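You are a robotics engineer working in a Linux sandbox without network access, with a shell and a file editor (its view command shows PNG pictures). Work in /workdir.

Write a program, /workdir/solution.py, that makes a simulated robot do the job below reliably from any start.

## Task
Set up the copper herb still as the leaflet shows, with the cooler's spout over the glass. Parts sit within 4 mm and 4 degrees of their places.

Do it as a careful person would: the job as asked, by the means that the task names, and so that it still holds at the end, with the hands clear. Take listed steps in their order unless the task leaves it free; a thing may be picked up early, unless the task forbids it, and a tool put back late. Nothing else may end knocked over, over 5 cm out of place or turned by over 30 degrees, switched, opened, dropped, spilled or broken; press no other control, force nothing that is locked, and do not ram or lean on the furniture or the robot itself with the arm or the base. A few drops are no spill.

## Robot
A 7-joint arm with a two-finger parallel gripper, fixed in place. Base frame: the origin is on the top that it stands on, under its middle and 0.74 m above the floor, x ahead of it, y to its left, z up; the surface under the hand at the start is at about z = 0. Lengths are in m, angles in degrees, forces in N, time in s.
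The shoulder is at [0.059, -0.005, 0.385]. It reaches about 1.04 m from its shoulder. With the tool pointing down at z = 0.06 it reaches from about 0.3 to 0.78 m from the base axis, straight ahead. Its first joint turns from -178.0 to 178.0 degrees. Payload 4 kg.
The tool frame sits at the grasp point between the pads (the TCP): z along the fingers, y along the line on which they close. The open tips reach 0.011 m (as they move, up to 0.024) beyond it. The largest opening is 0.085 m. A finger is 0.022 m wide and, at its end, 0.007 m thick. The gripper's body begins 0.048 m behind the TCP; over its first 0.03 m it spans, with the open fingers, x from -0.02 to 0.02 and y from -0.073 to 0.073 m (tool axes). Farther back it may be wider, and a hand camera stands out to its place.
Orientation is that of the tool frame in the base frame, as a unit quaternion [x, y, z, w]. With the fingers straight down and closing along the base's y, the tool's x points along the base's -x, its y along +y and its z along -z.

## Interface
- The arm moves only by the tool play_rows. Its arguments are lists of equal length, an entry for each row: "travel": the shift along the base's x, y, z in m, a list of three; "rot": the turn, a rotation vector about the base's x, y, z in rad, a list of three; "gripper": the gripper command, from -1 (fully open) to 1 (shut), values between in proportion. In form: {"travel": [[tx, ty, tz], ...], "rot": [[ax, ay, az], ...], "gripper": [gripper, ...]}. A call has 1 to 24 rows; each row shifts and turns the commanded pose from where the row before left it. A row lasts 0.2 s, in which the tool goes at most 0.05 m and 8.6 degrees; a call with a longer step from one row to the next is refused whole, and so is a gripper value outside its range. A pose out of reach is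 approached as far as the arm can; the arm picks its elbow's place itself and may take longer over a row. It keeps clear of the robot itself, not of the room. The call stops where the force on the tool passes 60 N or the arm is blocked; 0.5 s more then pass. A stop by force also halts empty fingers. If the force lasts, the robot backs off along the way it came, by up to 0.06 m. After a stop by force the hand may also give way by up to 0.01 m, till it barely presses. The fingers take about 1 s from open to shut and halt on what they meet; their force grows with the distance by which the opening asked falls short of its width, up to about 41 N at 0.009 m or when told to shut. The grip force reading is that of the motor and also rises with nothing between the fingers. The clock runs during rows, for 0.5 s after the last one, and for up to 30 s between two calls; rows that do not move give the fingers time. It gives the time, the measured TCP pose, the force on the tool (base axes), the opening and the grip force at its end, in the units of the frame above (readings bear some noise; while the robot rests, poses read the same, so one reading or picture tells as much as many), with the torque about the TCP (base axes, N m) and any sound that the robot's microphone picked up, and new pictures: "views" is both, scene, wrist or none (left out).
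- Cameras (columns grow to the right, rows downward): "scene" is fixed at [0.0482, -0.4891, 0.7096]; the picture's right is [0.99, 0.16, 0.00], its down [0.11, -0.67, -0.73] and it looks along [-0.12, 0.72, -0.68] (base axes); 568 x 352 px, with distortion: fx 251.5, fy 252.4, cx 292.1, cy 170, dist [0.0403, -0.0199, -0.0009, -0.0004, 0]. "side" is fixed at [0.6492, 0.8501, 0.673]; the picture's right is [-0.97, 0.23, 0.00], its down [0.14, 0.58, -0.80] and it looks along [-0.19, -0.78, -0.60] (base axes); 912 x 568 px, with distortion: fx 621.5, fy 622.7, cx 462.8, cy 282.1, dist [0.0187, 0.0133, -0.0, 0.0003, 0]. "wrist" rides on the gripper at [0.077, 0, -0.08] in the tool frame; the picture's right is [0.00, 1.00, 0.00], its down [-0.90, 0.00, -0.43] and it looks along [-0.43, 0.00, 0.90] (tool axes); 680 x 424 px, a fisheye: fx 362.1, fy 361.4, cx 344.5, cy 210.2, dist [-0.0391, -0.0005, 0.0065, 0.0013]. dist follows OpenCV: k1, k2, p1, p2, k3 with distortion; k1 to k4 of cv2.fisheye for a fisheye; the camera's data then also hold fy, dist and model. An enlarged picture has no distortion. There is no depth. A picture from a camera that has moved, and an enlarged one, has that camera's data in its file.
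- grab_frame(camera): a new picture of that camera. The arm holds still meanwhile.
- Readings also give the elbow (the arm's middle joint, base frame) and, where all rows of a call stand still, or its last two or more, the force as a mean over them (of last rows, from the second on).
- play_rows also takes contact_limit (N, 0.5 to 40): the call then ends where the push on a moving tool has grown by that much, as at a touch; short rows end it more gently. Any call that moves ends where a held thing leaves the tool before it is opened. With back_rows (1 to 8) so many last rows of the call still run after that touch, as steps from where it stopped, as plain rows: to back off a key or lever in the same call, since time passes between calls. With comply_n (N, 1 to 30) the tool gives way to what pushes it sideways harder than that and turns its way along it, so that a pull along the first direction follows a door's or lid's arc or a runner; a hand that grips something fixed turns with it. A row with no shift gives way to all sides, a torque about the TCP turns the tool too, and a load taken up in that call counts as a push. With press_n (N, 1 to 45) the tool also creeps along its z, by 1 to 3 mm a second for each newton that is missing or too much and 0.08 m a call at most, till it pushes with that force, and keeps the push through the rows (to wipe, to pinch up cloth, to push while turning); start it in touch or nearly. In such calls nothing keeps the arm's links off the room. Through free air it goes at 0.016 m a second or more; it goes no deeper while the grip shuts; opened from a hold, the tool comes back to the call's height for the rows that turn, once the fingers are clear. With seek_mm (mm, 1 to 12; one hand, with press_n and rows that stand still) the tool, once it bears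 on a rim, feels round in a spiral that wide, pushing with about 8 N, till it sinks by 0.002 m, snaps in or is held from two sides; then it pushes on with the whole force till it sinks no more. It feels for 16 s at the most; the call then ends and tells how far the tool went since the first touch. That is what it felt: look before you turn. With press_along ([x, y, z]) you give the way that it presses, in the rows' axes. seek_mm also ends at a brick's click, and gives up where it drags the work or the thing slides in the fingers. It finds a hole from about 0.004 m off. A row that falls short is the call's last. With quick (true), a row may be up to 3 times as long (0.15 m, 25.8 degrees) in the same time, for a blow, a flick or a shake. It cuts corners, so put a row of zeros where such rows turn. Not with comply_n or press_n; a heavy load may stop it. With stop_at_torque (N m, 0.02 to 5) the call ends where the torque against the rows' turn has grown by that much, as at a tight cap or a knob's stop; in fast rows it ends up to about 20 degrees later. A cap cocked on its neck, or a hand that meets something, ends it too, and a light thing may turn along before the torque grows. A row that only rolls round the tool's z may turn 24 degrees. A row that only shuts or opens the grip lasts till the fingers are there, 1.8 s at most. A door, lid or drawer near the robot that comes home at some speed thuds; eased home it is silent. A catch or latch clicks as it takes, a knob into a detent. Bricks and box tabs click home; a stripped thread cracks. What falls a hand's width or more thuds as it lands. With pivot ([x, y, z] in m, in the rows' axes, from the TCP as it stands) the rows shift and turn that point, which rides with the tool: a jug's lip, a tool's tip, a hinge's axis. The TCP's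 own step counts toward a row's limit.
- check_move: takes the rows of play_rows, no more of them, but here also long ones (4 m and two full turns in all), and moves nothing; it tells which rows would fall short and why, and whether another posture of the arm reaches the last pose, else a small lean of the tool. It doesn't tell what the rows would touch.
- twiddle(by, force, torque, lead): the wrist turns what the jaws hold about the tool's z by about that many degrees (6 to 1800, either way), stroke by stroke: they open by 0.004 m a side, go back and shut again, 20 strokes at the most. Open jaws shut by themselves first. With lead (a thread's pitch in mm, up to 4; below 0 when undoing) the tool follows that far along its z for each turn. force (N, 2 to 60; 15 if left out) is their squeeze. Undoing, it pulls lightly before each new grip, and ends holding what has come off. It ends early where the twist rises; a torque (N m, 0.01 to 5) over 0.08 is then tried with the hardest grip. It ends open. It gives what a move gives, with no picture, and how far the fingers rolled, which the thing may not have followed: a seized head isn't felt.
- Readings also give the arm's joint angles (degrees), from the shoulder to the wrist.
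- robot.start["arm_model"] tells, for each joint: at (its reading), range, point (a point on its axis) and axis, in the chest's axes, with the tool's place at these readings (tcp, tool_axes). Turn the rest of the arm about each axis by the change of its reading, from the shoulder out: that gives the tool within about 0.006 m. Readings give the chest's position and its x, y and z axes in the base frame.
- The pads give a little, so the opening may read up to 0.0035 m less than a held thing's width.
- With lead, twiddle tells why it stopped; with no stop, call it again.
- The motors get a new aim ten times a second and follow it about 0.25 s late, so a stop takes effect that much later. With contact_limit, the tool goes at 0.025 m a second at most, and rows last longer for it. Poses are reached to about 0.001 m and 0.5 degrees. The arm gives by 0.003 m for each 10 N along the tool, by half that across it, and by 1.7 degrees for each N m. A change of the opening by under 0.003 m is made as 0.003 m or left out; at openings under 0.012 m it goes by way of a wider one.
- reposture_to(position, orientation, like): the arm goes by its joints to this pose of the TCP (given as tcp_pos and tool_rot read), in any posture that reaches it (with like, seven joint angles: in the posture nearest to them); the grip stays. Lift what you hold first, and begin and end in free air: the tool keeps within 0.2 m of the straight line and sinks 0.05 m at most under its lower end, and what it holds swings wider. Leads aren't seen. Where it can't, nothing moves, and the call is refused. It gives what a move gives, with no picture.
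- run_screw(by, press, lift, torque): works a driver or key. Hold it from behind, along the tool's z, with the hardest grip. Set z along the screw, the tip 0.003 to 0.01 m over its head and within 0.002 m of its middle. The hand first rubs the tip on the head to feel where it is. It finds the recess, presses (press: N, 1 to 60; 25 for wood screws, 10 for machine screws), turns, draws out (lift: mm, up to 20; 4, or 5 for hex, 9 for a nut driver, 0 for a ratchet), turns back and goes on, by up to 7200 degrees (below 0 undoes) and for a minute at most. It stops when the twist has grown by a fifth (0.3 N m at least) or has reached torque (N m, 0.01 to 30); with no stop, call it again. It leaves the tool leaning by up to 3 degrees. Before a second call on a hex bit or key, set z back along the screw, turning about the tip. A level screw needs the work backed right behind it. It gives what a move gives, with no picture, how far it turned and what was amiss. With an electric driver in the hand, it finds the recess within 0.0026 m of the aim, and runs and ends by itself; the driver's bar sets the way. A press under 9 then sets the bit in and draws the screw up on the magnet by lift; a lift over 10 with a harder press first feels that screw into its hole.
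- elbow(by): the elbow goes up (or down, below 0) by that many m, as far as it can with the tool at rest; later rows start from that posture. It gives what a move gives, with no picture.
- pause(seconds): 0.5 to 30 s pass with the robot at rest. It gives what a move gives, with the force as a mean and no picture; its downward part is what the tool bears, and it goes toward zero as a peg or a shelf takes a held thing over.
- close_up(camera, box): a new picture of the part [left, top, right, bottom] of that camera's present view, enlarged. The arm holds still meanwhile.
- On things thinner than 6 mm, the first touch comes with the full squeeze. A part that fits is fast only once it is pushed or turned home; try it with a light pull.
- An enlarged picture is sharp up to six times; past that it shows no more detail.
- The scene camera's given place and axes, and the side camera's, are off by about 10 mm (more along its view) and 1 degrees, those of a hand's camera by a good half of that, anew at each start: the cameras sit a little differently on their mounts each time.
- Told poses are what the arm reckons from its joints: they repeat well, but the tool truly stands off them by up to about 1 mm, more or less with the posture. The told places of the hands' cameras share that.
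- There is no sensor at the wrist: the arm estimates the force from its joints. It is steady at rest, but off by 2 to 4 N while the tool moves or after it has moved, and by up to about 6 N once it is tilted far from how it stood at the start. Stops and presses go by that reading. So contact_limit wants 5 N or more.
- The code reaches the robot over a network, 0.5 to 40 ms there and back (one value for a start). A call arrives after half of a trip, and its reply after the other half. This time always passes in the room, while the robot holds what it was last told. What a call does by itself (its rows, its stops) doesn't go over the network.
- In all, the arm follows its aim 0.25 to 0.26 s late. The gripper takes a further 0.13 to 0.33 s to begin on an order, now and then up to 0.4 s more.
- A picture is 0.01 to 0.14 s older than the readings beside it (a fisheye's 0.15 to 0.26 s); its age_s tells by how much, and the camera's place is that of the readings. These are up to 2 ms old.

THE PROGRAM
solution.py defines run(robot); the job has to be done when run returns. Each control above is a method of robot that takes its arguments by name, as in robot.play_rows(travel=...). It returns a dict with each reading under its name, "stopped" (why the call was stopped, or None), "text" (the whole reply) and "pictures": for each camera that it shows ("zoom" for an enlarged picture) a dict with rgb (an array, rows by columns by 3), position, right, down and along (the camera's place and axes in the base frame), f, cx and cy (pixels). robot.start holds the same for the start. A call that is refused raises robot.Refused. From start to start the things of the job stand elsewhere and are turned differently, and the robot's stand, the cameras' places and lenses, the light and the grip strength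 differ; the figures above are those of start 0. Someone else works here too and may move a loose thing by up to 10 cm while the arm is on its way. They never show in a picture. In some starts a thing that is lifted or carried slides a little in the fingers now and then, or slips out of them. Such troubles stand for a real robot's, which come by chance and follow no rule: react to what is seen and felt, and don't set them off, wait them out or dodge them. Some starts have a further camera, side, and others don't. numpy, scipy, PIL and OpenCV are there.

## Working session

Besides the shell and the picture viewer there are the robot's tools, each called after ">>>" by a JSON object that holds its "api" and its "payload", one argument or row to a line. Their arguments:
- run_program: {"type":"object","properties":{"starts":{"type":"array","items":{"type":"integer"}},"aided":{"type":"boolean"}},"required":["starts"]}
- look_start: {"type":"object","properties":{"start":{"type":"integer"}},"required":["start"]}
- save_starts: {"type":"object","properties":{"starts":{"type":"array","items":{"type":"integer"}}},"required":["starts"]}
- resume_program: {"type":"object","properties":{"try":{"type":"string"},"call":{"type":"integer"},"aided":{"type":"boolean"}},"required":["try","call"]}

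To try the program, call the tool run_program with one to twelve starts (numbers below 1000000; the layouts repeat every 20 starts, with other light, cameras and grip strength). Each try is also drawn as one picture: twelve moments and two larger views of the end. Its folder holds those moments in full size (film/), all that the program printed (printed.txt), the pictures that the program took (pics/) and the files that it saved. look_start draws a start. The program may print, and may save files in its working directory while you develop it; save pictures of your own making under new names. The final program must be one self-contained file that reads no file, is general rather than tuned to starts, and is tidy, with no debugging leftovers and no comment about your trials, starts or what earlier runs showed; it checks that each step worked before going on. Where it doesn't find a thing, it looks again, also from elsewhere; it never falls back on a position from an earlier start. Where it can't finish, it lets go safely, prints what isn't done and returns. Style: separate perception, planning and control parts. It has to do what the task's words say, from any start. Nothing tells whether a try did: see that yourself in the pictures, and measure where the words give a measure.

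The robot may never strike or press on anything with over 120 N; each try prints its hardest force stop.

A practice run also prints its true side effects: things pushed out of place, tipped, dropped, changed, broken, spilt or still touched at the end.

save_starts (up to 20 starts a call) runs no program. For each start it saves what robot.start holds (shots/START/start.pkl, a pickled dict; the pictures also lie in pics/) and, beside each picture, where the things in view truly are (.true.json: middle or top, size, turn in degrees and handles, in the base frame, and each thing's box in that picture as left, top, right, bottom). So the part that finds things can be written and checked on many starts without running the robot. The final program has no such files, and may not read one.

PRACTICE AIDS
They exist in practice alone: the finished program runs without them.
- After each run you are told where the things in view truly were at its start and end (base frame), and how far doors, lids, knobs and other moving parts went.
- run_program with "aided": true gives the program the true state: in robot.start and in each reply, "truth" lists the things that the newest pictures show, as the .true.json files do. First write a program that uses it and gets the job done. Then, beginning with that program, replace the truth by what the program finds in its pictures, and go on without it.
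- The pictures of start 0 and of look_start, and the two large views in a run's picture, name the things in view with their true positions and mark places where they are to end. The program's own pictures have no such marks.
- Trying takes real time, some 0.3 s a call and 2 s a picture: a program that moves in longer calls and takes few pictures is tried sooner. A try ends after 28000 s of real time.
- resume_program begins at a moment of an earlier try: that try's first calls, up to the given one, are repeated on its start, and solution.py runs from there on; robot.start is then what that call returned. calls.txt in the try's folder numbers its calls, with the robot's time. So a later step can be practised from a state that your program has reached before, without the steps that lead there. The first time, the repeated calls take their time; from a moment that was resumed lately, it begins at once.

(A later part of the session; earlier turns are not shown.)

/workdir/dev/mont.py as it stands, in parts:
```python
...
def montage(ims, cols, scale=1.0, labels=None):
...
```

View /workdir/v/g3_cooler.jpg

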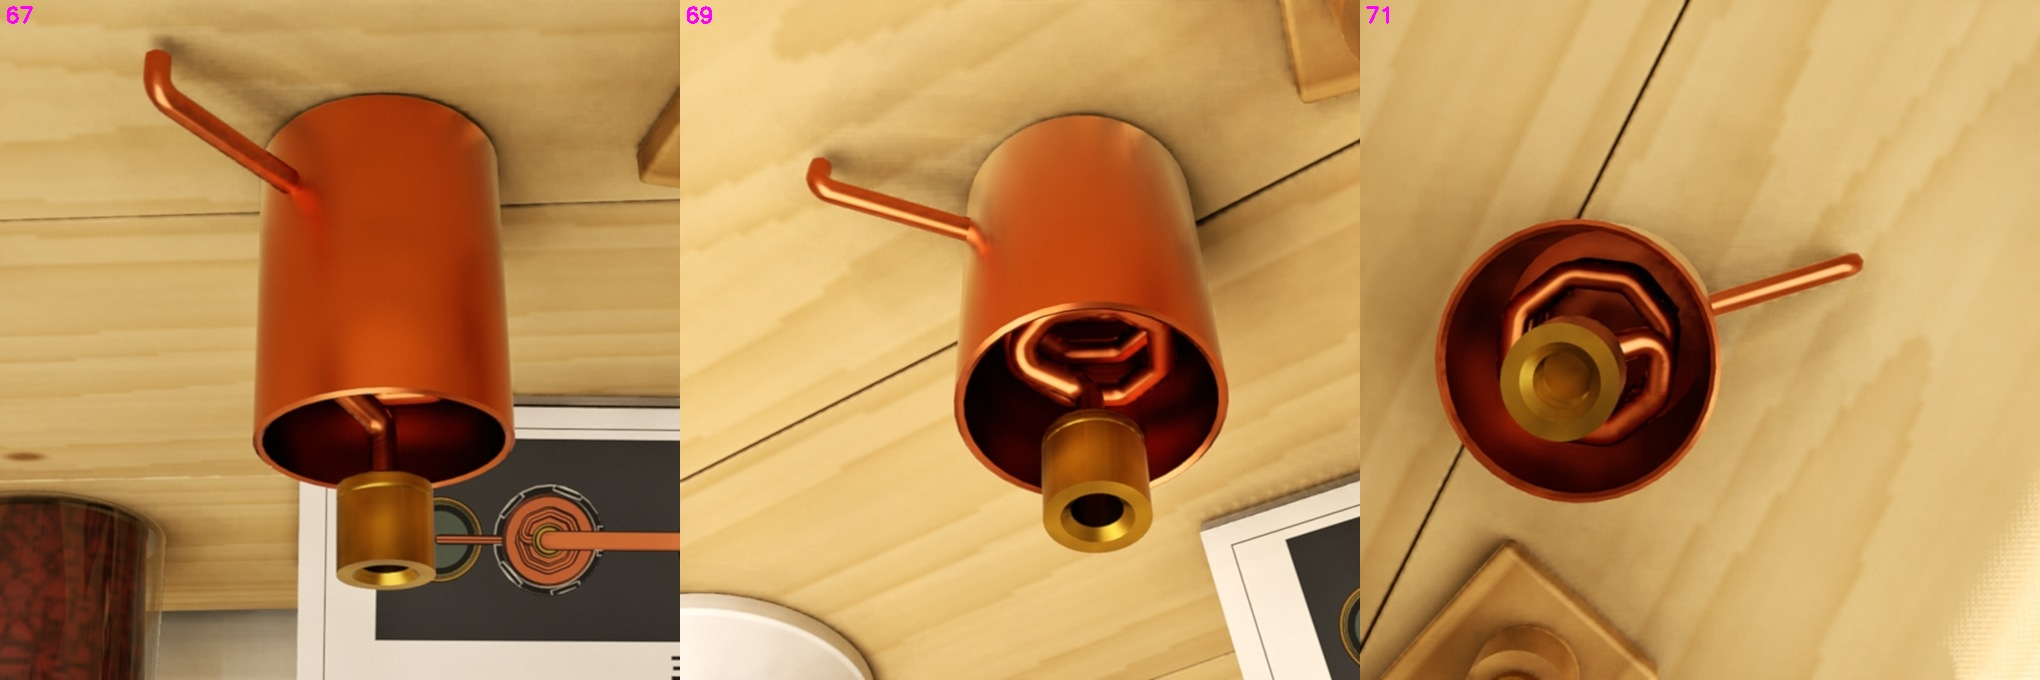

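View /workdir/v/g3_dome.jpg

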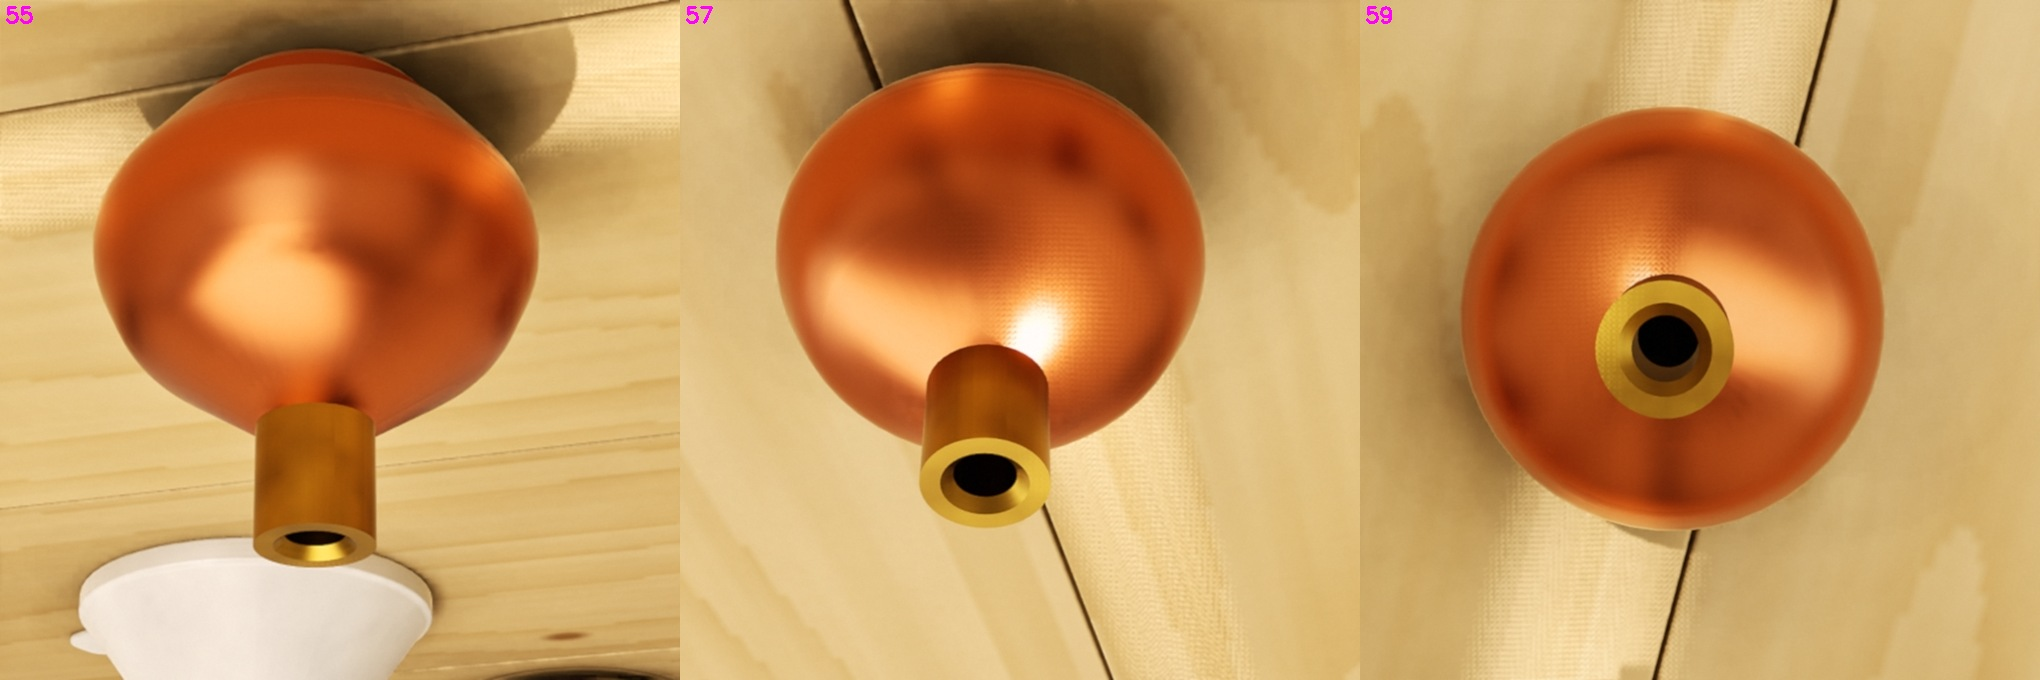

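View /workdir/v/g3_pipe.jpg

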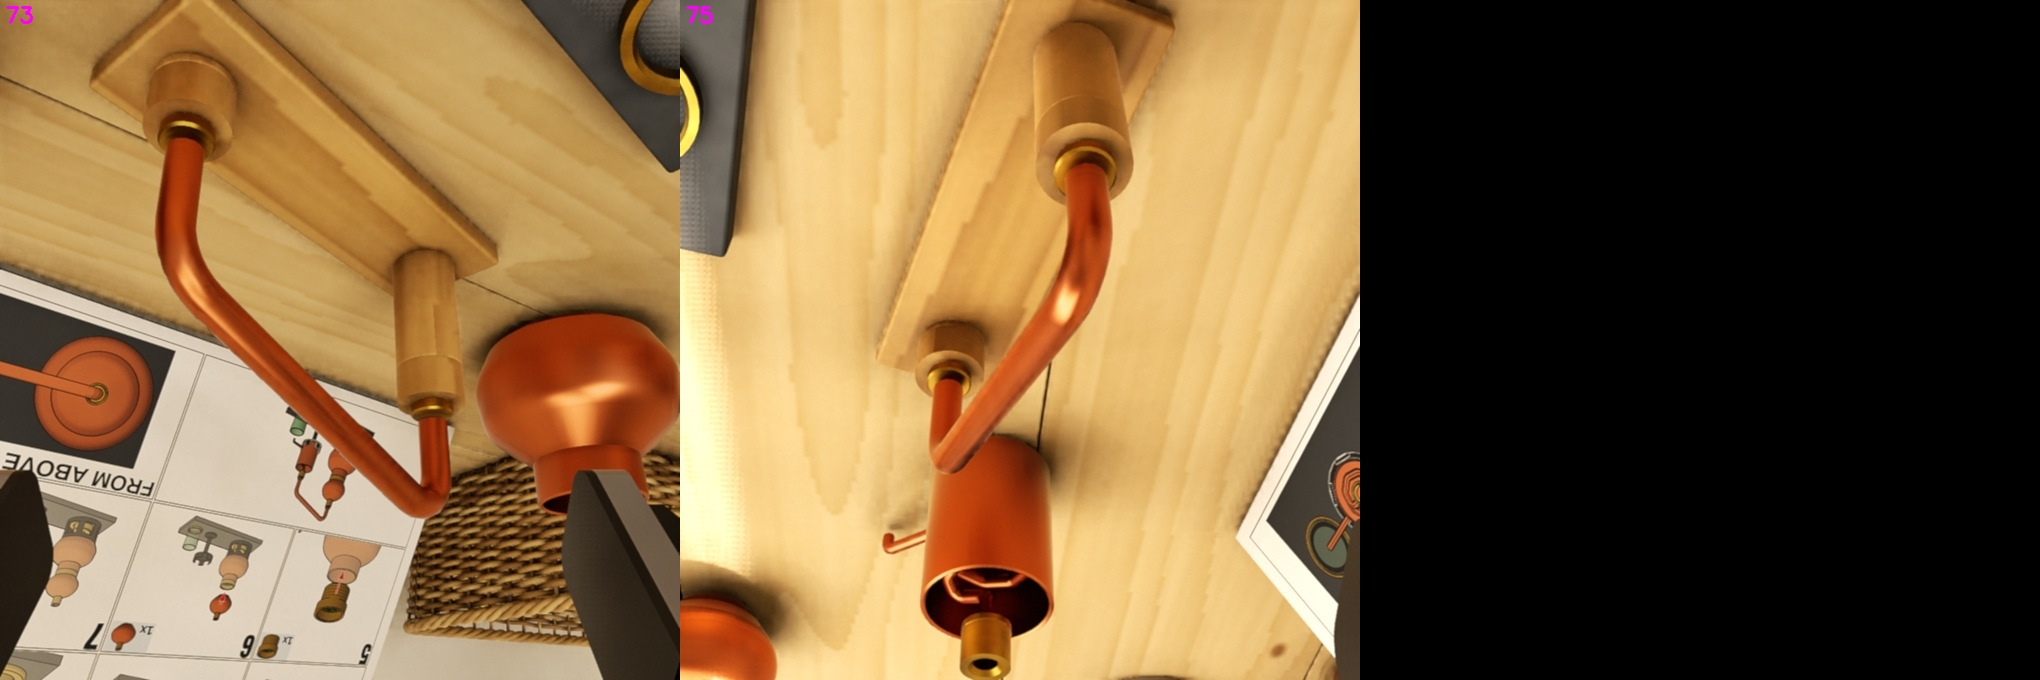

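View /workdir/v/g0_basket.jpg

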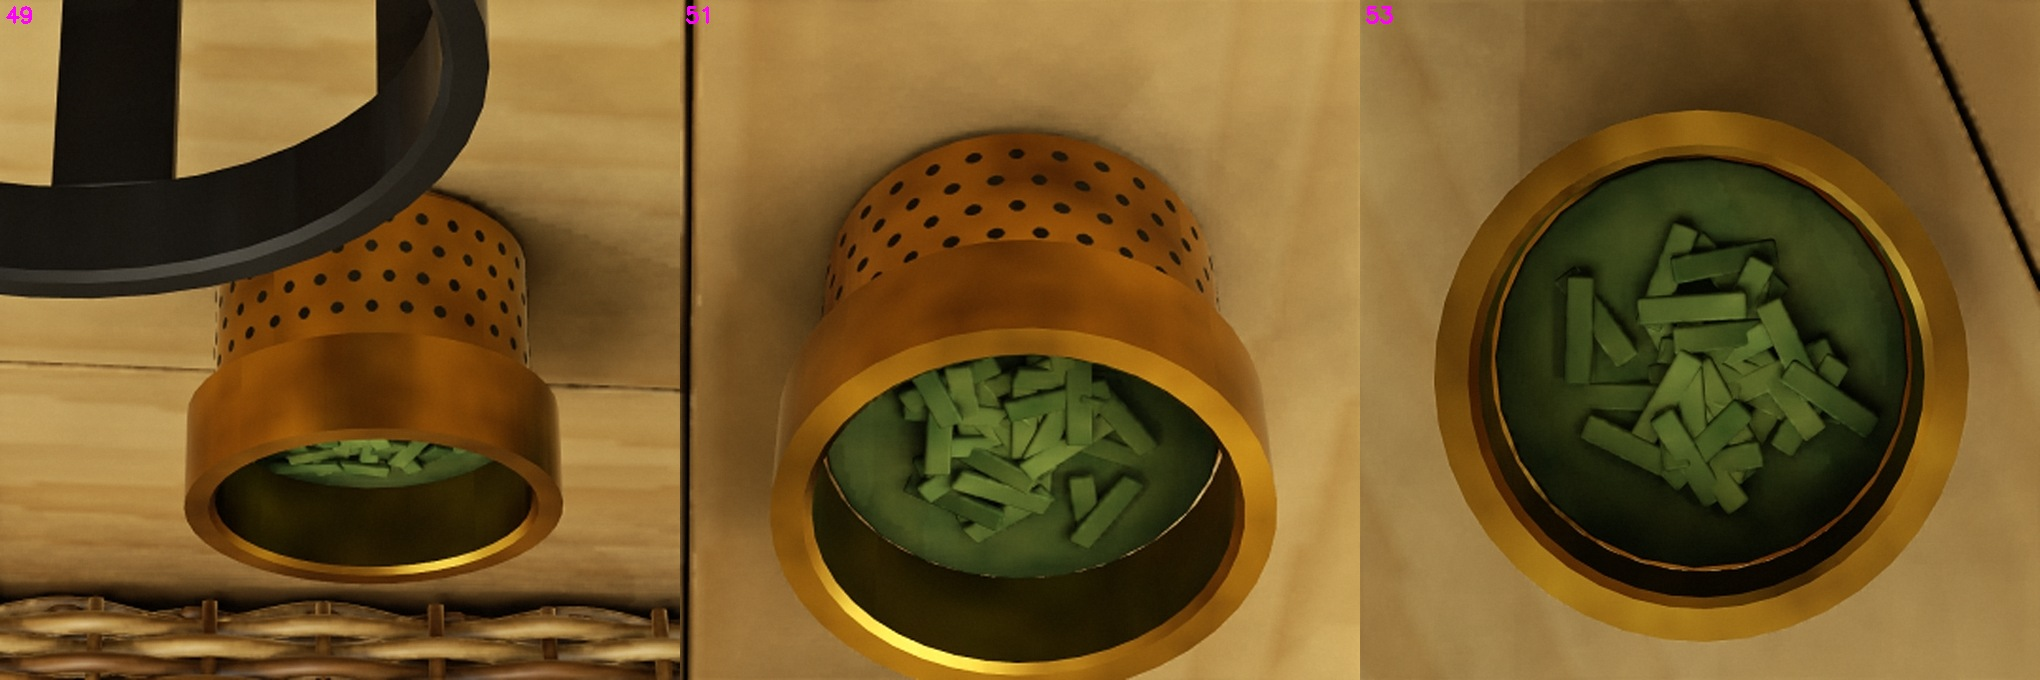

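View /workdir/v/g3_cradle.jpg

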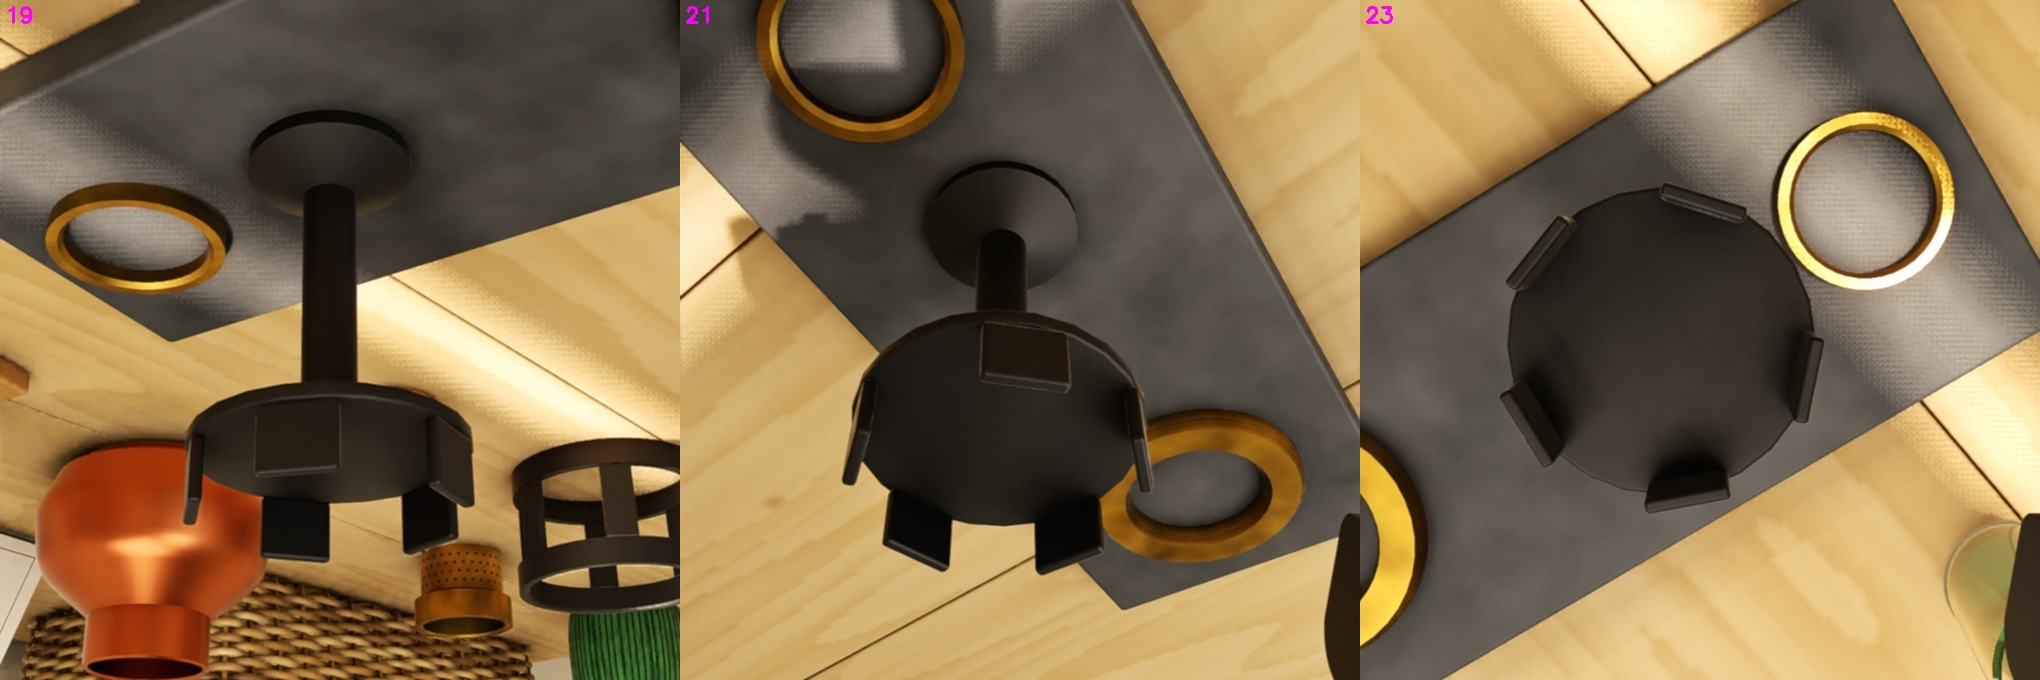

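```bash
cd /workdir; mkdir -p src; cat > src/10_geometry.py <<'E'
import itertools
from dataclasses import dataclass

import cv2
import numpy as np
from scipy import ndimage
from scipy.optimize import least_squares
from scipy.spatial.transform import Rotation

MM = 1e-3
DEG = np.pi / 180
EX, EY, EZ = np.eye(3)


# ======================================================================================
# Geometry: poses are 4 x 4 matrices, lengths are in metres and angles in radians
# ======================================================================================

def unit(v):
    return v / np.maximum(np.linalg.norm(v, axis=-1, keepdims=True), 1e-12)


def wrap(angle):
    return (angle + np.pi) % (2 * np.pi) - np.pi


def turn(rotvec):
    return cv2.Rodrigues(np.asarray(rotvec, float))[0]


def rotvec_of(matrix):
    return Rotation.from_matrix(matrix).as_rotvec()


def pose_of(position=(0, 0, 0), rotation=np.eye(3)):
    pose = np.eye(4)
    pose[:3, :3], pose[:3, 3] = rotation, position
    return pose


def upright(x, y, z=0.0, yaw=0.0):
    return pose_of((x, y, z), turn(yaw * EZ))


def inverse(pose):
    return pose_of(-pose[:3, :3].T @ pose[:3, 3], pose[:3, :3].T)


def apply(pose, points):
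    return np.asarray(points) @ pose[:3, :3].T + pose[:3, 3]


def shifted(pose, shift):
    return pose_of(pose[:3, 3] + shift, pose[:3, :3])


def turned(pose, rotvec, pivot):
    rotation = turn(rotvec)
    return pose_of(pivot + rotation @ (pose[:3, 3] - pivot), rotation @ pose[:3, :3])


def yaw_of(pose):
    return np.arctan2(pose[1, 0], pose[0, 0])


def lean_of(pose):
    return np.arccos(np.clip(pose[2, 2], -1, 1))


def heading(angle):
    return np.array([np.cos(angle), np.sin(angle), 0.0])


def gap_between(a, b):
    """Distance and angle between two poses."""
    return np.linalg.norm(a[:3, 3] - b[:3, 3]), np.linalg.norm(rotvec_of(a[:3, :3] @ b[:3, :3].T))


# ======================================================================================
# Shapes: solids that know their inside, their surface and their outline from any eye
# ======================================================================================

def ring_points(radius, z, spacing):
    """Points on a circle about the z axis, and their outward directions."""
    count = max(12, int(2 * np.pi * radius / spacing))
    angle = (np.arange(count) + 0.5) * 2 * np.pi / count
    out = np.column_stack([np.cos(angle), np.sin(angle), np.zeros(count)])
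    return radius * out + z * EZ, out


def line_points(a, b, spacing):
    count = max(1, int(round(np.linalg.norm(b - a) / spacing)))
    return a + np.outer((np.arange(count) + 0.5) / count, b - a)


class Lathe:
    """A solid of revolution. The profile (r, z in mm) runs anticlockwise round its section."""
    CELL = 0.25 * MM

    def __init__(self, profile, at=(0, 0, 0), creases=(), sides=True, clear=False):
        self.profile = np.array(profile, float) * MM
        self.at = np.array(at, float) * MM
        self.creases, self.sides, self.clear = creases, sides, clear
        self.low, (radius, high) = self.profile[:, 1].min(), self.profile.max(axis=0)
        self.centre = self.at + EZ * (self.low + high) / 2
        self.bound = np.hypot(radius, (high - self.low) / 2)
        cells = (self.profile - (0, self.low)) / self.CELL
        self.section = np.zeros((int(cells[:, 1].max()) + 3, int(cells[:, 0].max()) + 3), np.uint8)
        cv2.fillPoly(self.section, [np.round(cells + (0, 1)).astype(np.int32)], 1)
        step = np.roll(self.profile, -1, axis=0) - self.profile
        self.normals = unit(np.column_stack([step[:, 1], -step[:, 0]]))

    def inside(self, points):
        p = points - self.at
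        rows, columns = self.section.shape
        column = np.minimum(np.hypot(p[..., 0], p[..., 1]) / self.CELL + 0.5, columns - 1)
        row = np.clip((p[..., 2] - self.low) / self.CELL + 1.5, 0, rows - 1)
        return self.section[row.astype(int), column.astype(int)] > 0

    def surface(self, spacing):
        rings = []
        for a, b in zip(self.profile, np.roll(self.profile, -1, axis=0)):
            for r, z in np.vstack([a, line_points(a, b, spacing)]):
                rings.append(ring_points(r, z, spacing)[0])
        return np.vstack(rings) + self.at

    def outline(self, eye, spacing):
        """Yields (points, tangents, outward normals) of the edges that an eye might see."""
        eye = eye - self.at
        for i, (r, z) in enumerate(self.profile):
            if r == 0:
                continue
            points, out = ring_points(r, z, spacing)
            before, after = (n[0] * out + n[1] * EZ for n in self.normals[[i - 1, i]])
            front_before, front_after = (np.sum(n * (eye - points), axis=1) > 0 for n in (before, after))
            keep = front_before | front_after if i in self.creases else front_before != front_after
            keep |= self.clear and i in self.creases
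            yield points[keep] + self.at, np.cross(EZ, out[keep]), unit(before + after)[keep]
        if not self.sides:
            return
        bearing, offset = np.arctan2(eye[1], eye[0]), np.hypot(eye[0], eye[1])
        for a, b, n in zip(self.profile, np.roll(self.profile, -1, axis=0), self.normals):
            facing = n[0] * a[0] + n[1] * (a[1] - eye[2])
            if n[0] <= 0 or abs(facing) >= n[0] * offset or np.linalg.norm(b - a) < 2 * MM:
                continue
            for sign in (-1, 1):
                out = heading(bearing + sign * np.arccos(facing / (n[0] * offset)))
                start, end = a[0] * out + a[1] * EZ, b[0] * out + b[1] * EZ
                points = line_points(start, end, spacing)
                ones = np.ones((len(points), 1))
                yield points + self.at, ones * unit(end - start), ones * (n[0] * out + n[1] * EZ)


class Tube:
    """A round bar along a path (mm)."""
    clear = False

    def __init__(self, path, radius):
        self.path, self.radius = np.array(path, float) * MM, radius * MM
        self.centre = (self.path.min(axis=0) + self.path.max(axis=0)) / 2
        self.bound = np.linalg.norm(self.path - self.centre, axis=1).max() + self.radius

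    def inside(self, points):
        hit = np.zeros(points.shape[:-1], bool)
        for a, b in zip(self.path, self.path[1:]):
            share = np.clip((points - a) @ (b - a) / np.sum((b - a) ** 2), 0, 1)
            hit |= np.sum((points - a - share[..., None] * (b - a)) ** 2, axis=-1) < self.radius ** 2
        return hit

    def surface(self, spacing):
        axis = np.vstack([line_points(a, b, spacing) for a, b in zip(self.path, self.path[1:])])
        return np.vstack([axis + self.radius * out for out in np.vstack([np.eye(3), -np.eye(3)])])

    def outline(self, eye, spacing):
        for a, b in zip(self.path, self.path[1:]):
            axis, along = line_points(a, b, spacing), unit(b - a)
            across = (eye - axis) - np.outer((eye - axis) @ along, along)
            sine = np.minimum(self.radius / np.linalg.norm(across, axis=1, keepdims=True), 1)
            keep = np.abs(unit(eye - axis) @ along) < 0.96
            for sign in (-1, 1):
                out = sine * unit(across) + sign * np.sqrt(1 - sine ** 2) * np.cross(along, unit(across))
                yield (axis + self.radius * out)[keep], np.tile(along, (keep.sum(), 1)), out[keep]


class Block:
    """A box between two corners (mm), turned about the z axis by yaw (degrees)."""
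    clear = False

    def __init__(self, low, high, yaw=0.0, edges=True):
        low, high = np.array(low, float) * MM, np.array(high, float) * MM
        self.axes, self.edges = turn(yaw * DEG * EZ), edges
        self.centre, self.half = self.axes @ (low + high) / 2, np.abs(high - low) / 2
        self.bound = np.linalg.norm(self.half)

    def inside(self, points):
        return np.all(np.abs((points - self.centre) @ self.axes) < self.half, axis=-1)

    def surface(self, spacing):
        ticks = [np.linspace(-h, h, int(np.ceil(2 * h / spacing)) + 1) for h in self.half]
        grid = np.stack(np.meshgrid(*ticks), axis=-1).reshape(-1, 3)
        return grid[np.any(np.abs(grid) > self.half - 1e-9, axis=1)] @ self.axes.T + self.centre

    def outline(self, eye, spacing):
        if not self.edges:
            return
        for k, s, t in itertools.product(range(3), (-1, 1), (-1, 1)):
            i, j = (k + 1) % 3, (k + 2) % 3
            first, second, along = s * self.axes[:, i], t * self.axes[:, j], self.axes[:, k]
            middle = self.centre + first * self.half[i] + second * self.half[j]
            if (first @ (eye - middle) > 0) != (second @ (eye - middle) > 0):
                points = line_points(middle - along * self.half[k], middle + along * self.half[k], spacing)
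                ones = np.ones((len(points), 1))
                yield points, ones * along, ones * unit(first + second)


def hidden(points, eye, bodies):
    """Which points are hidden from the eye by the bodies, a list of (solids, pose)."""
    blocked = np.zeros(len(points), bool)
    for solids, pose in bodies:
        start, local_eye = apply(inverse(pose), points), apply(inverse(pose), eye)
        ray, length = unit(local_eye - start), np.linalg.norm(local_eye - start, axis=1)
        for solid in solids:
            nearest = np.sum((solid.centre - start) * ray, axis=1)
            chord = solid.bound ** 2 - np.sum((solid.centre - start) ** 2, axis=1) + nearest ** 2
            half = np.sqrt(np.maximum(chord, 0))
            near, far = np.maximum(nearest - half, 0), np.minimum(nearest + half, length)
            test = np.flatnonzero((chord > 0) & (near < far) & ~blocked)
            if solid.clear or not len(test):
                continue
            steps = np.linspace(0, 1, int(np.clip(solid.bound / (0.7 * MM), 12, 90)))
            depth = near[test, None] + np.outer(far[test] - near[test], steps)
            blocked[test] = solid.inside(start[test, None] + depth[..., None] * ray[test, None]).any(axis=1)
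    return blocked
E
cat > src/30_views.py <<'E'


# ======================================================================================
# Perception: pictures, outlines and pose fitting
# ======================================================================================

class Mount:
    """How the hand camera truly sits, as a correction of the pose that its pictures tell."""
    PITCH = np.arcsin(0.43)
    NOMINAL = pose_of((0.0768, 0, -0.08), np.column_stack([
        EY, (-np.cos(PITCH), 0, -np.sin(PITCH)), (-np.sin(PITCH), 0, np.cos(PITCH))]))

    def __init__(self):
        self.fix = np.eye(4)

    def adjust(self, step):
        self.fix = self.fix @ pose_of(step[:3], turn(step[3:]))


class View:
    """A picture of the hand camera, fisheye or enlarged, with the opening of the jaws."""

    def __init__(self, picture, mount, opening):
        self.rgb, self.mount, self.opening = picture["rgb"], mount, opening
        axes = np.column_stack([picture[name] for name in ("right", "down", "along")])
        self.told = pose_of(picture["position"], Rotation.from_matrix(axes).as_matrix())
        self.tool = self.told @ inverse(Mount.NOMINAL)
        self.focal = np.array([picture["f"], picture.get("fy", picture["f"])])
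        self.middle = np.array([picture["cx"], picture["cy"]])
        self.bend = np.array(picture["dist"]) if picture.get("model") == "fisheye" else None
        self.size = np.array(self.rgb.shape[1::-1])

    @property
    def pose(self):
        return self.told @ self.mount.fix

    @property
    def eye(self):
        return self.pose[:3, 3]

    def tones(self):
        """The colours on a scale on which edges in shadow count like edges in the light."""
        return cv2.GaussianBlur(np.log(self.rgb.astype(np.float32) + 30), (0, 0), 0.7)

    def stretch(self, angle):
        return np.polyval(np.r_[self.bend[::-1], 1], angle ** 2)

    def project(self, points):
        p = apply(inverse(self.pose), points)
        if self.bend is None:
            scale = 1 / np.maximum(p[..., 2], 1e-3)
        else:
            radius = np.maximum(np.hypot(p[..., 0], p[..., 1]), 1e-9)
            angle = np.arctan2(radius, p[..., 2])
            scale = angle * self.stretch(angle) / radius
        return p[..., :2] * scale[..., None] * self.focal + self.middle

    def rays(self, pixels):
        """Unit rays through the pixels, in the camera's axes."""
        flat = (pixels - self.middle) / self.focal
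        if self.bend is None:
            return unit(np.column_stack([flat, np.ones(len(flat))]))
        angle = radius = np.linalg.norm(flat, axis=1)
        for _ in range(6):
            angle = radius / self.stretch(angle)
        return np.column_stack([unit(flat) * np.sin(angle)[:, None], np.cos(angle)])

    def shows(self, pixels, margin=3):
        within = np.all((pixels >= margin) & (pixels <= self.size - 1 - margin), axis=-1)
        if self.bend is None:
            return within
        return within & (np.linalg.norm((pixels - self.middle) / self.focal, axis=-1) < 0.99)


class Outline:
    """The visible outline of a body in a view, and the picture's edges to either side of it."""
    STEP = 0.5

    def __init__(self, view, solids, pose, reach, others=(), spacing=2.5 * MM):
        self.view = view
        eye = apply(inverse(pose), view.eye)
        pieces = [piece for solid in solids for piece in solid.outline(eye, spacing)]
        points, tangents, normals = (np.vstack(column) @ pose[:3, :3].T for column in zip(*pieces))
        points += pose[:3, 3]
        keep = view.shows(view.project(points))
        blockers = [(solids, pose), (hand_solids(view.opening), view.tool), *others]
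        keep[keep] = ~hidden((points + 0.6 * MM * normals)[keep], view.eye, blockers)
        self.points = points[keep]
        self.pixels = view.project(self.points)
        slope = np.stack([view.project(self.points + 1e-5 * axis) - self.pixels for axis in np.eye(3)], -1) / 1e-5
        self.along = unit(np.einsum("nij,nj->ni", slope, tangents[keep]))
        self.across = self.along[:, ::-1] * (1, -1)
        self.gain = np.einsum("ni,nij->nj", self.across, slope)
        self.scale = np.linalg.norm(self.gain, axis=1)
        if len(self.points):
            self.scan(reach)

    def scan(self, reach):
        half = int(np.ceil((reach * self.scale.max() + 3) / self.STEP))
        self.offsets = np.arange(-half, half + 1) * self.STEP
        tones, colour = self.view.tones(), 0
        for slide in (-2.4, -1.2, 0, 1.2, 2.4):
            at = (self.pixels + slide * self.along)[:, None] + self.offsets[:, None] * self.across[:, None]
            colour += cv2.remap(tones, at.astype(np.float32), None, cv2.INTER_CUBIC, borderMode=cv2.BORDER_REPLICATE)
        contrast = np.linalg.norm(ndimage.gaussian_filter1d(colour / 5, 1.2, axis=1, order=1), axis=2) / self.STEP
        self.contrast = contrast
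        ridge = np.maximum(contrast - 0.8 * ndimage.uniform_filter1d(contrast, 17, axis=1), 0)
        self.strength = ridge / (ridge + 0.025)

    def shift_rates(self, motions):
        """Pixels by which each point crosses its edge, per unit of each (shift, turn, pivot)."""
        return np.column_stack([np.sum(self.gain * (shift + np.cross(spin, self.points - pivot)), axis=1)
                                for shift, spin, pivot in motions])

    def mount_rates(self):
        axes, zero = -self.view.pose[:3, :3].T, np.zeros(3)
        return self.shift_rates([(a, zero, zero) for a in axes] + [(zero, a, self.view.eye) for a in axes])

    def votes(self, shifts, slack):
        """Summed edge strength for each column of pixel shifts, allowing some slack (m)."""
        width = 2 * int(slack * np.median(self.scale) / self.STEP) + 1
        blurred = ndimage.maximum_filter1d(self.strength, width, axis=1)
        index = np.clip(np.round((shifts - self.offsets[0]) / self.STEP), 0, len(self.offsets) - 1)
        return np.take_along_axis(blurred, index.astype(int), axis=1).sum(axis=0)

    def nearest_edges(self, expected, slack):
        """For each point the offset and the strength of the likeliest edge near the expected offset."""
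        left, mid, right = self.contrast[:, :-2], self.contrast[:, 1:-1], self.contrast[:, 2:]
        spread = np.maximum(slack * self.scale, 0.8)[:, None]
        closeness = np.exp(-0.5 * ((self.offsets[1:-1] - expected[:, None]) / spread) ** 2)
        merit = ((mid >= left) & (mid > right)) * self.strength[:, 1:-1] * closeness
        rows, best = np.arange(len(merit)), merit.argmax(axis=1)
        a, b, c = left[rows, best], mid[rows, best], right[rows, best]
        offset = self.offsets[best + 1] + self.STEP * np.clip(0.5 * (c - a) / np.maximum(2 * b - a - c, 1e-9), -1, 1)
        return offset, merit[rows, best]


def solve_edges(outlines, rates, prior, slack, start=None):
    """The step that lays the outlines best on their edges, and each point's weight in it."""
    step = np.zeros(len(prior)) if start is None else start
    matrix = np.vstack(rates)
    noise = np.concatenate([np.hypot(0.5, 0.15 * MM * outline.scale) for outline in outlines])
    for shrink in (2.0, 1.4, 1.0, 1.0, 1.0):
        found = [outline.nearest_edges(rate @ step, slack * shrink) for outline, rate in zip(outlines, rates)]
        offset, merit = (np.concatenate(column) for column in zip(*found))
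        weighted = matrix * (merit / noise ** 2)[:, None]
        information = weighted.T @ matrix + np.diag(1 / np.square(prior))
        step = np.linalg.solve(information, weighted.T @ offset)
    return step, merit, information
E
cat > dev/shapes0.py <<'E'
def hand_solids(opening):
    h = opening / 2 / MM
    tip = 11 + 13*np.sqrt(max(0,1-(opening/0.085)**2))
    out = [Block((-38, -45, -150), (38, 45, -48), edges=False)]
    for s in (-1, 1):
        out += [Block((-12, s * (h - 1), tip - 40), (12, s * (h + 12), tip+1), edges=False),
                Block((-20, s * (h - 1), -80), (20, s * (h + 32), tip - 36), edges=False)]
    return out
SH = dict(
 burner=[Lathe([(0,0),(24,0),(24,23.5),(22,25.5),(8,25.5),(8,32),(3.5,32),(3.5,40),(0,40)],creases=(1,2,3))],
 stand=[Lathe([(39.5,0),(44.5,0),(44.5,10),(44,10),(44,46),(44.5,46),(44.5,58),(39.5,58)],creases=(0,1,6,7),sides=False)],
 pot=[Lathe([(0,0),(38,0),(38,6),(52,24),(55,40),(50,57),(28,74),(28,94),(25,94),(25,60),(0,60)],creases=(7,8))],
 basket=[Lathe([(0,0),(23.5,0),(23.5,27),(28,27),(28,43),(23.5,43),(23.5,27),(0,27)],creases=(1,3,4,5))],
 dome=[Lathe([(0,0),(22,0),(22,8),(36,22),(41,36),(35,54),(10,68),(10,88),(6.5,88),(4.7,86),(4.7,74),(0,74)],creases=(7,8,9))],
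 glass=[Lathe([(0,0),(19,0),(24,68),(22,68),(17.5,8),(0,8)],creases=(1,2,3),clear=True)],
 cooler=[Lathe([(0,0),(29,0),(29,78),(27,78),(27,3),(0,3)],creases=(1,2,3)),Lathe([(0,85),(10,85),(10,105),(6.5,105),(4.7,103),(4.7,91),(0,91)],creases=(2,3,4))],
 bigring=[Lathe([(25.5,12),(38,12),(38,20),(25.5,20)],creases=(2,3))],
 smallring=[Lathe([(21,12),(25.5,12),(25.5,18),(21,18)],creases=(2,3))],
 cradle=[Lathe([(0,94),(35,94),(35,98),(0,98)],creases=(2,)),Lathe([(0,12),(22,12),(22,15),(7,20),(7,94),(0,94)],creases=(1,2))],
)
E
cat > dev/meas.py <<'E'
import pickle,sys
for f in ('src/10_geometry.py','dev/shapes0.py','src/30_views.py'): exec(open(f).read())
sys.path.insert(0,'dev'); from mont import montage
np.set_printoptions(precision=2,suppress=True,linewidth=200)
def load(n):
    L=pickle.load(open(f'runs/005_start{n}/log.pkl','rb')); m=Mount(); x=np.load(f'runs/005_start{n}/cal.npy'); m.adjust(np.r_[x[3:6],x[:3]])
    T={}
    for e in L:
        for t in e['truth'] or []: T[t['name'].split()[-1]]=t
        if e['cam'] in('wrist','zoom'): e['v']=View(dict(e['pic'],rgb=e['rgb']),m,e['w'])
    P={}
    for k,t in T.items(): P[k]=upright(*t['centre'][:2],0,t['yaw']*DEG)
    P['cooler']=P['cooler']@upright(-0.0205,0)
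    for k,x in (('bigring',-.088),('cradle',.047),('smallring',.112)): P[k]=P['base']@upright(x,0)
    return L,m,P
Z=np.zeros(3)
def fitxy(sol,pose,views,reach=4*MM):
    for it,(reach,st) in enumerate(((reach,0.4*MM),(1*MM,0.2*MM))):
        O=[o for o in (Outline(v,sol,pose,reach*1.5) for v in views) if len(o.points)]
        rates=[o.shift_rates([(EX,Z,Z),(EY,Z,Z)]) for o in O]
        g=np.arange(-reach,reach+1e-9,st); G=np.array(list(itertools.product(g,g)))
        s=sum(o.votes(r@G.T,st*1.5) for o,r in zip(O,rates)); d=G[s.argmax()]
        d,merit,_=solve_edges(O,rates,[1,1],0.3*MM,d); pose=shifted(pose,np.r_[d,0])
    return pose,merit.mean()
def draw(v,sol,pose,up=1):
    o=Outline(v,sol,pose,MM,spacing=1.5*MM); im=cv2.resize(v.rgb[...,::-1],None,fx=up,fy=up,interpolation=cv2.INTER_CUBIC).copy()
    for p in o.pixels: cv2.circle(im,tuple(np.round(((p+.5)*up-.5)*16).astype(int)),14,(255,255,0),-1,cv2.LINE_AA,4)
    return im
def heat(views,pose,rmax,z0,z1,res=0.2):
    rs=np.arange(2,rmax,res)*MM; zs=np.arange(z1,z0,-res)*MM; H=np.zeros((len(zs),len(rs))); an=np.arange(60)*2*np.pi/60
    out=np.c_[np.cos(an),np.sin(an),0*an]; tg=np.cross(EZ,out)
    for v in views:
        t=v.tones(); gx=cv2.Sobel(t,-1,1,0)/8; gy=cv2.Sobel(t,-1,0,1)/8
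        for i,z in enumerate(zs):
            X=apply(pose,rs[:,None,None]*out+z*EZ); u=v.project(X); d=unit(v.project(X+1e-5*tg@pose[:3,:3].T)-u); u=u.astype(np.float32)
            a=cv2.remap(gx,u,None,1); b=cv2.remap(gy,u,None,1)
            g=np.linalg.norm(a*d[...,1:]-b*d[...,:1],axis=2)-2*np.linalg.norm(a*d[...,:1]+b*d[...,1:],axis=2); g=np.maximum(g,0); H[i]+=(g/(g+0.04)).mean(1)/len(views)
    return rs/MM,zs/MM,H
if __name__=='__main__':
    for n in (3,0):
        L,m,P=load(n)
        for k,sol in SH.items():
            V=[e['v'] for e in L if e['cam']=='zoom' and e['tag'].split()[-1]==k]
            if not V: continue
            p,s=fitxy(sol,P[k],V)
            rs,zs,H=heat(V,p,sol[0].profile[:,0].max()/MM+3,-3,max(x.profile[:,1].max() for x in sol)/MM+5)
            pk=np.argwhere((H==ndimage.maximum_filter(H,(11,5)))&(H>0.13)); pk=sorted(pk,key=lambda q:-H[tuple(q)])[:12]
            print(n,k,(inverse(P[k])@p)[:2,3]/MM,round(s,2),' '.join('(%.1f,%.1f):%.2f'%(rs[j],zs[i],H[i,j]) for i,j in pk))
            cv2.imwrite(f'v/m{n}_{k}.jpg',montage([draw(v,sol,p) for v in V],3),[1,93])
E
time python3 dev/meas.py
```

```text
3 burner [-0.24  1.35] 0.38 (24.0,20.8):0.37 (9.0,22.8):0.36 (8.4,32.6):0.34 (24.2,19.0):0.33 (8.4,30.2):0.33 (3.8,40.8):0.32 (4.2,32.6):0.32 (4.2,34.8):0.32 (4.0,28.2):0.32 (8.6,25.8):0.31 (22.2,21.0):0.31 (22.0,22.8):0.31
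3 stand [ 0.52 -1.4 ] 0.41 (44.4,57.8):0.55 (39.6,57.0):0.53 (40.6,57.8):0.53 (41.2,56.2):0.51 (45.0,54.6):0.43 (40.0,59.8):0.41 (42.6,-1.6):0.40 (42.6,44.8):0.39 (44.2,12.0):0.39 (39.8,11.8):0.36 (40.0,45.4):0.36 (42.0,58.8):0.34
3 pot [-0.65  0.86] 0.31 (25.6,93.6):0.58 (26.8,92.4):0.57 (26.6,95.4):0.47 (26.8,70.2):0.36 (23.2,97.8):0.29 (54.8,25.4):0.28 (52.2,49.0):0.27 (54.4,29.0):0.27 (52.6,47.6):0.27 (50.6,51.8):0.25 (49.0,54.4):0.25 (49.6,53.4):0.25
3 basket [ 1.51 -0.64] 0.39 (24.2,45.0):0.40 (23.4,42.4):0.38 (28.0,43.0):0.38 (24.4,43.6):0.37 (22.8,28.6):0.36 (22.6,29.8):0.36 (22.8,27.4):0.35 (22.6,46.8):0.35 (27.6,45.4):0.34 (22.4,34.6):0.31 (23.8,23.2):0.30 (20.6,45.4):0.30
3 dome [-0.24 -1.8 ] 0.25 (5.8,85.4):0.38 (8.2,88.4):0.36 (10.2,87.6):0.34 (6.2,87.0):0.34 (9.4,88.4):0.32 (4.0,86.2):0.32 (41.0,24.6):0.31 (40.8,27.8):0.31 (6.0,89.6):0.31 (40.6,29.0):0.31 (4.4,83.6):0.30 (4.0,89.0):0.30
3 glass [ 0.51 -1.32] 0.36 (22.2,68.2):0.41 (23.2,68.0):0.38 (24.2,67.4):0.35 (22.6,66.8):0.35 (18.4,-1.0):0.33 (20.8,69.2):0.31 (17.4,7.4):0.26 (18.0,7.6):0.25 (21.8,64.8):0.24 (24.6,49.4):0.22 (24.8,47.4):0.22 (17.6,5.6):0.22
3 cooler [-0.68 -0.69] 0.39 (28.0,75.6):0.63 (27.0,74.8):0.63 (28.2,74.0):0.62 (29.0,74.8):0.60 (10.4,105.0):0.58 (5.0,103.0):0.52 (7.0,105.0):0.47 (15.8,58.2):0.39 (29.2,69.6):0.38 (28.2,-1.0):0.36 (27.2,-2.2):0.35 (28.8,64.6):0.34
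3 bigring [-3.35  1.59] 0.32 (37.6,22.0):0.54 (24.0,14.8):0.53 (39.6,14.4):0.49 (38.8,19.8):0.49 (26.6,22.2):0.46 (23.8,17.2):0.45 (40.2,18.2):0.43 (25.6,19.4):0.39 (23.8,20.8):0.37 (26.2,16.2):0.33 (25.4,15.6):0.32 (26.4,9.6):0.31
3 smallring [-1.58  2.01] 0.37 (21.4,18.0):0.56 (21.8,12.6):0.49 (24.4,21.6):0.48 (23.0,19.2):0.46 (26.0,19.2):0.44 (19.8,15.4):0.43 (24.8,17.2):0.43 (20.2,19.2):0.40 (22.0,20.6):0.40 (27.0,15.0):0.40 (25.8,12.6):0.39 (22.2,7.4):0.33
3 cradle [-2.51  1.  ] 0.32 (33.8,99.0):0.46 (34.2,97.2):0.39 (22.0,18.6):0.38 (33.2,95.8):0.37 (23.2,16.2):0.34 (6.8,26.4):0.30 (24.4,14.2):0.23 (30.4,94.4):0.22 (25.0,21.0):0.19 (31.0,92.2):0.19 (35.4,90.8):0.19 (36.4,100.2):0.18
0 burner [2.28 0.28] 0.41 (24.0,23.2):0.34 (7.8,33.0):0.33 (9.0,32.2):0.30 (22.0,25.2):0.29 (7.8,30.2):0.29 (9.0,29.4):0.28 (3.8,41.0):0.28 (23.2,-2.0):0.26 (24.0,20.2):0.26 (2.0,27.4):0.26 (7.8,20.6):0.26 (6.8,29.4):0.25
0 stand [-2.27 -1.86] 0.45 (44.6,58.0):0.49 (40.2,57.4):0.49 (41.2,58.2):0.45 (44.4,-0.2):0.39 (42.4,-1.6):0.37 (43.2,-2.8):0.36 (42.8,55.2):0.34 (37.6,59.8):0.34 (42.2,58.6):0.34 (44.6,46.0):0.33 (39.2,58.2):0.33 (40.2,11.8):0.33
0 pot [-1.13 -0.93] 0.33 (26.4,94.2):0.60 (25.0,93.8):0.57 (26.6,70.8):0.34 (26.0,70.6):0.33 (51.2,49.8):0.33 (50.6,51.4):0.31 (52.4,45.0):0.30 (55.4,26.8):0.29 (55.8,30.0):0.28 (55.0,28.4):0.28 (55.2,32.2):0.28 (53.2,46.4):0.27
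0 basket [-1.87  0.02] 0.39 (23.6,41.6):0.45 (24.6,42.8):0.44 (22.0,43.2):0.32 (28.0,42.6):0.32 (23.0,44.2):0.32 (25.2,44.4):0.31 (22.8,45.8):0.28 (24.4,26.8):0.27 (26.4,45.2):0.26 (21.4,46.4):0.26 (24.8,1.0):0.26 (25.4,28.0):0.26
0 glass [ 0.19 -0.37] 0.42 (23.6,67.8):0.43 (21.2,68.0):0.39 (21.0,66.6):0.34 (22.2,67.2):0.33 (24.2,66.6):0.33 (17.6,6.0):0.31 (18.6,-1.8):0.31 (22.2,69.2):0.29 (18.0,-2.4):0.29 (18.4,0.2):0.28 (24.6,65.0):0.26 (17.4,7.8):0.25
0 cooler [-1.17  1.23] 0.35 (5.2,101.8):0.70 (27.0,73.6):0.69 (10.4,104.0):0.65 (7.0,103.8):0.59 (28.8,73.6):0.58 (10.4,87.4):0.39 (28.2,-2.8):0.38 (14.2,55.6):0.37 (3.2,102.4):0.37 (9.4,83.8):0.35 (15.2,57.2):0.33 (2.0,61.0):0.33
0 bigring [-1.05  0.03] 0.34 (37.6,22.4):0.47 (26.4,22.4):0.42 (38.4,13.6):0.40 (38.4,17.0):0.39 (27.8,13.2):0.37 (28.2,10.8):0.34 (27.6,11.2):0.34 (27.0,16.8):0.34 (40.2,15.6):0.34 (24.2,15.2):0.33 (38.4,10.4):0.33 (39.2,10.4):0.32
0 smallring [-0.95 -2.77] 0.38 (26.2,19.2):0.53 (21.2,17.8):0.50 (22.8,19.2):0.49 (20.6,19.6):0.49 (21.4,12.8):0.48 (26.0,21.0):0.47 (22.0,18.8):0.45 (22.4,12.0):0.44 (25.8,12.6):0.43 (22.2,21.0):0.43 (20.4,15.4):0.42 (27.0,14.8):0.41
0 cradle [-2.62 -1.88] 0.3 (33.2,96.0):0.40 (33.6,99.4):0.37 (21.8,18.6):0.36 (32.4,99.0):0.34 (22.4,15.2):0.30 (23.4,15.6):0.29 (21.2,13.6):0.28 (22.8,17.4):0.28 (6.2,25.8):0.26 (36.8,97.8):0.21 (28.2,93.2):0.20 (29.6,94.0):0.20
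real	0m37.741s
user	0m37.042s
sys	0m0.767s
```

```bash
cd /workdir; python3 - <<'E'
import cv2,numpy as np
r=lambda k,i:cv2.imread(f'v/{k}.jpg')[:,680*i:680*i+680]
cv2.imwrite('v/a.jpg',np.vstack([np.hstack([r('g3_pot',0),r('g3_burner',0),r('g3_stand',0)]),np.hstack([r('g3_bigring',0),r('g3_glass',0),r('g3_glass',2)])]),[1,92])
E
```

```text
(no output)
```

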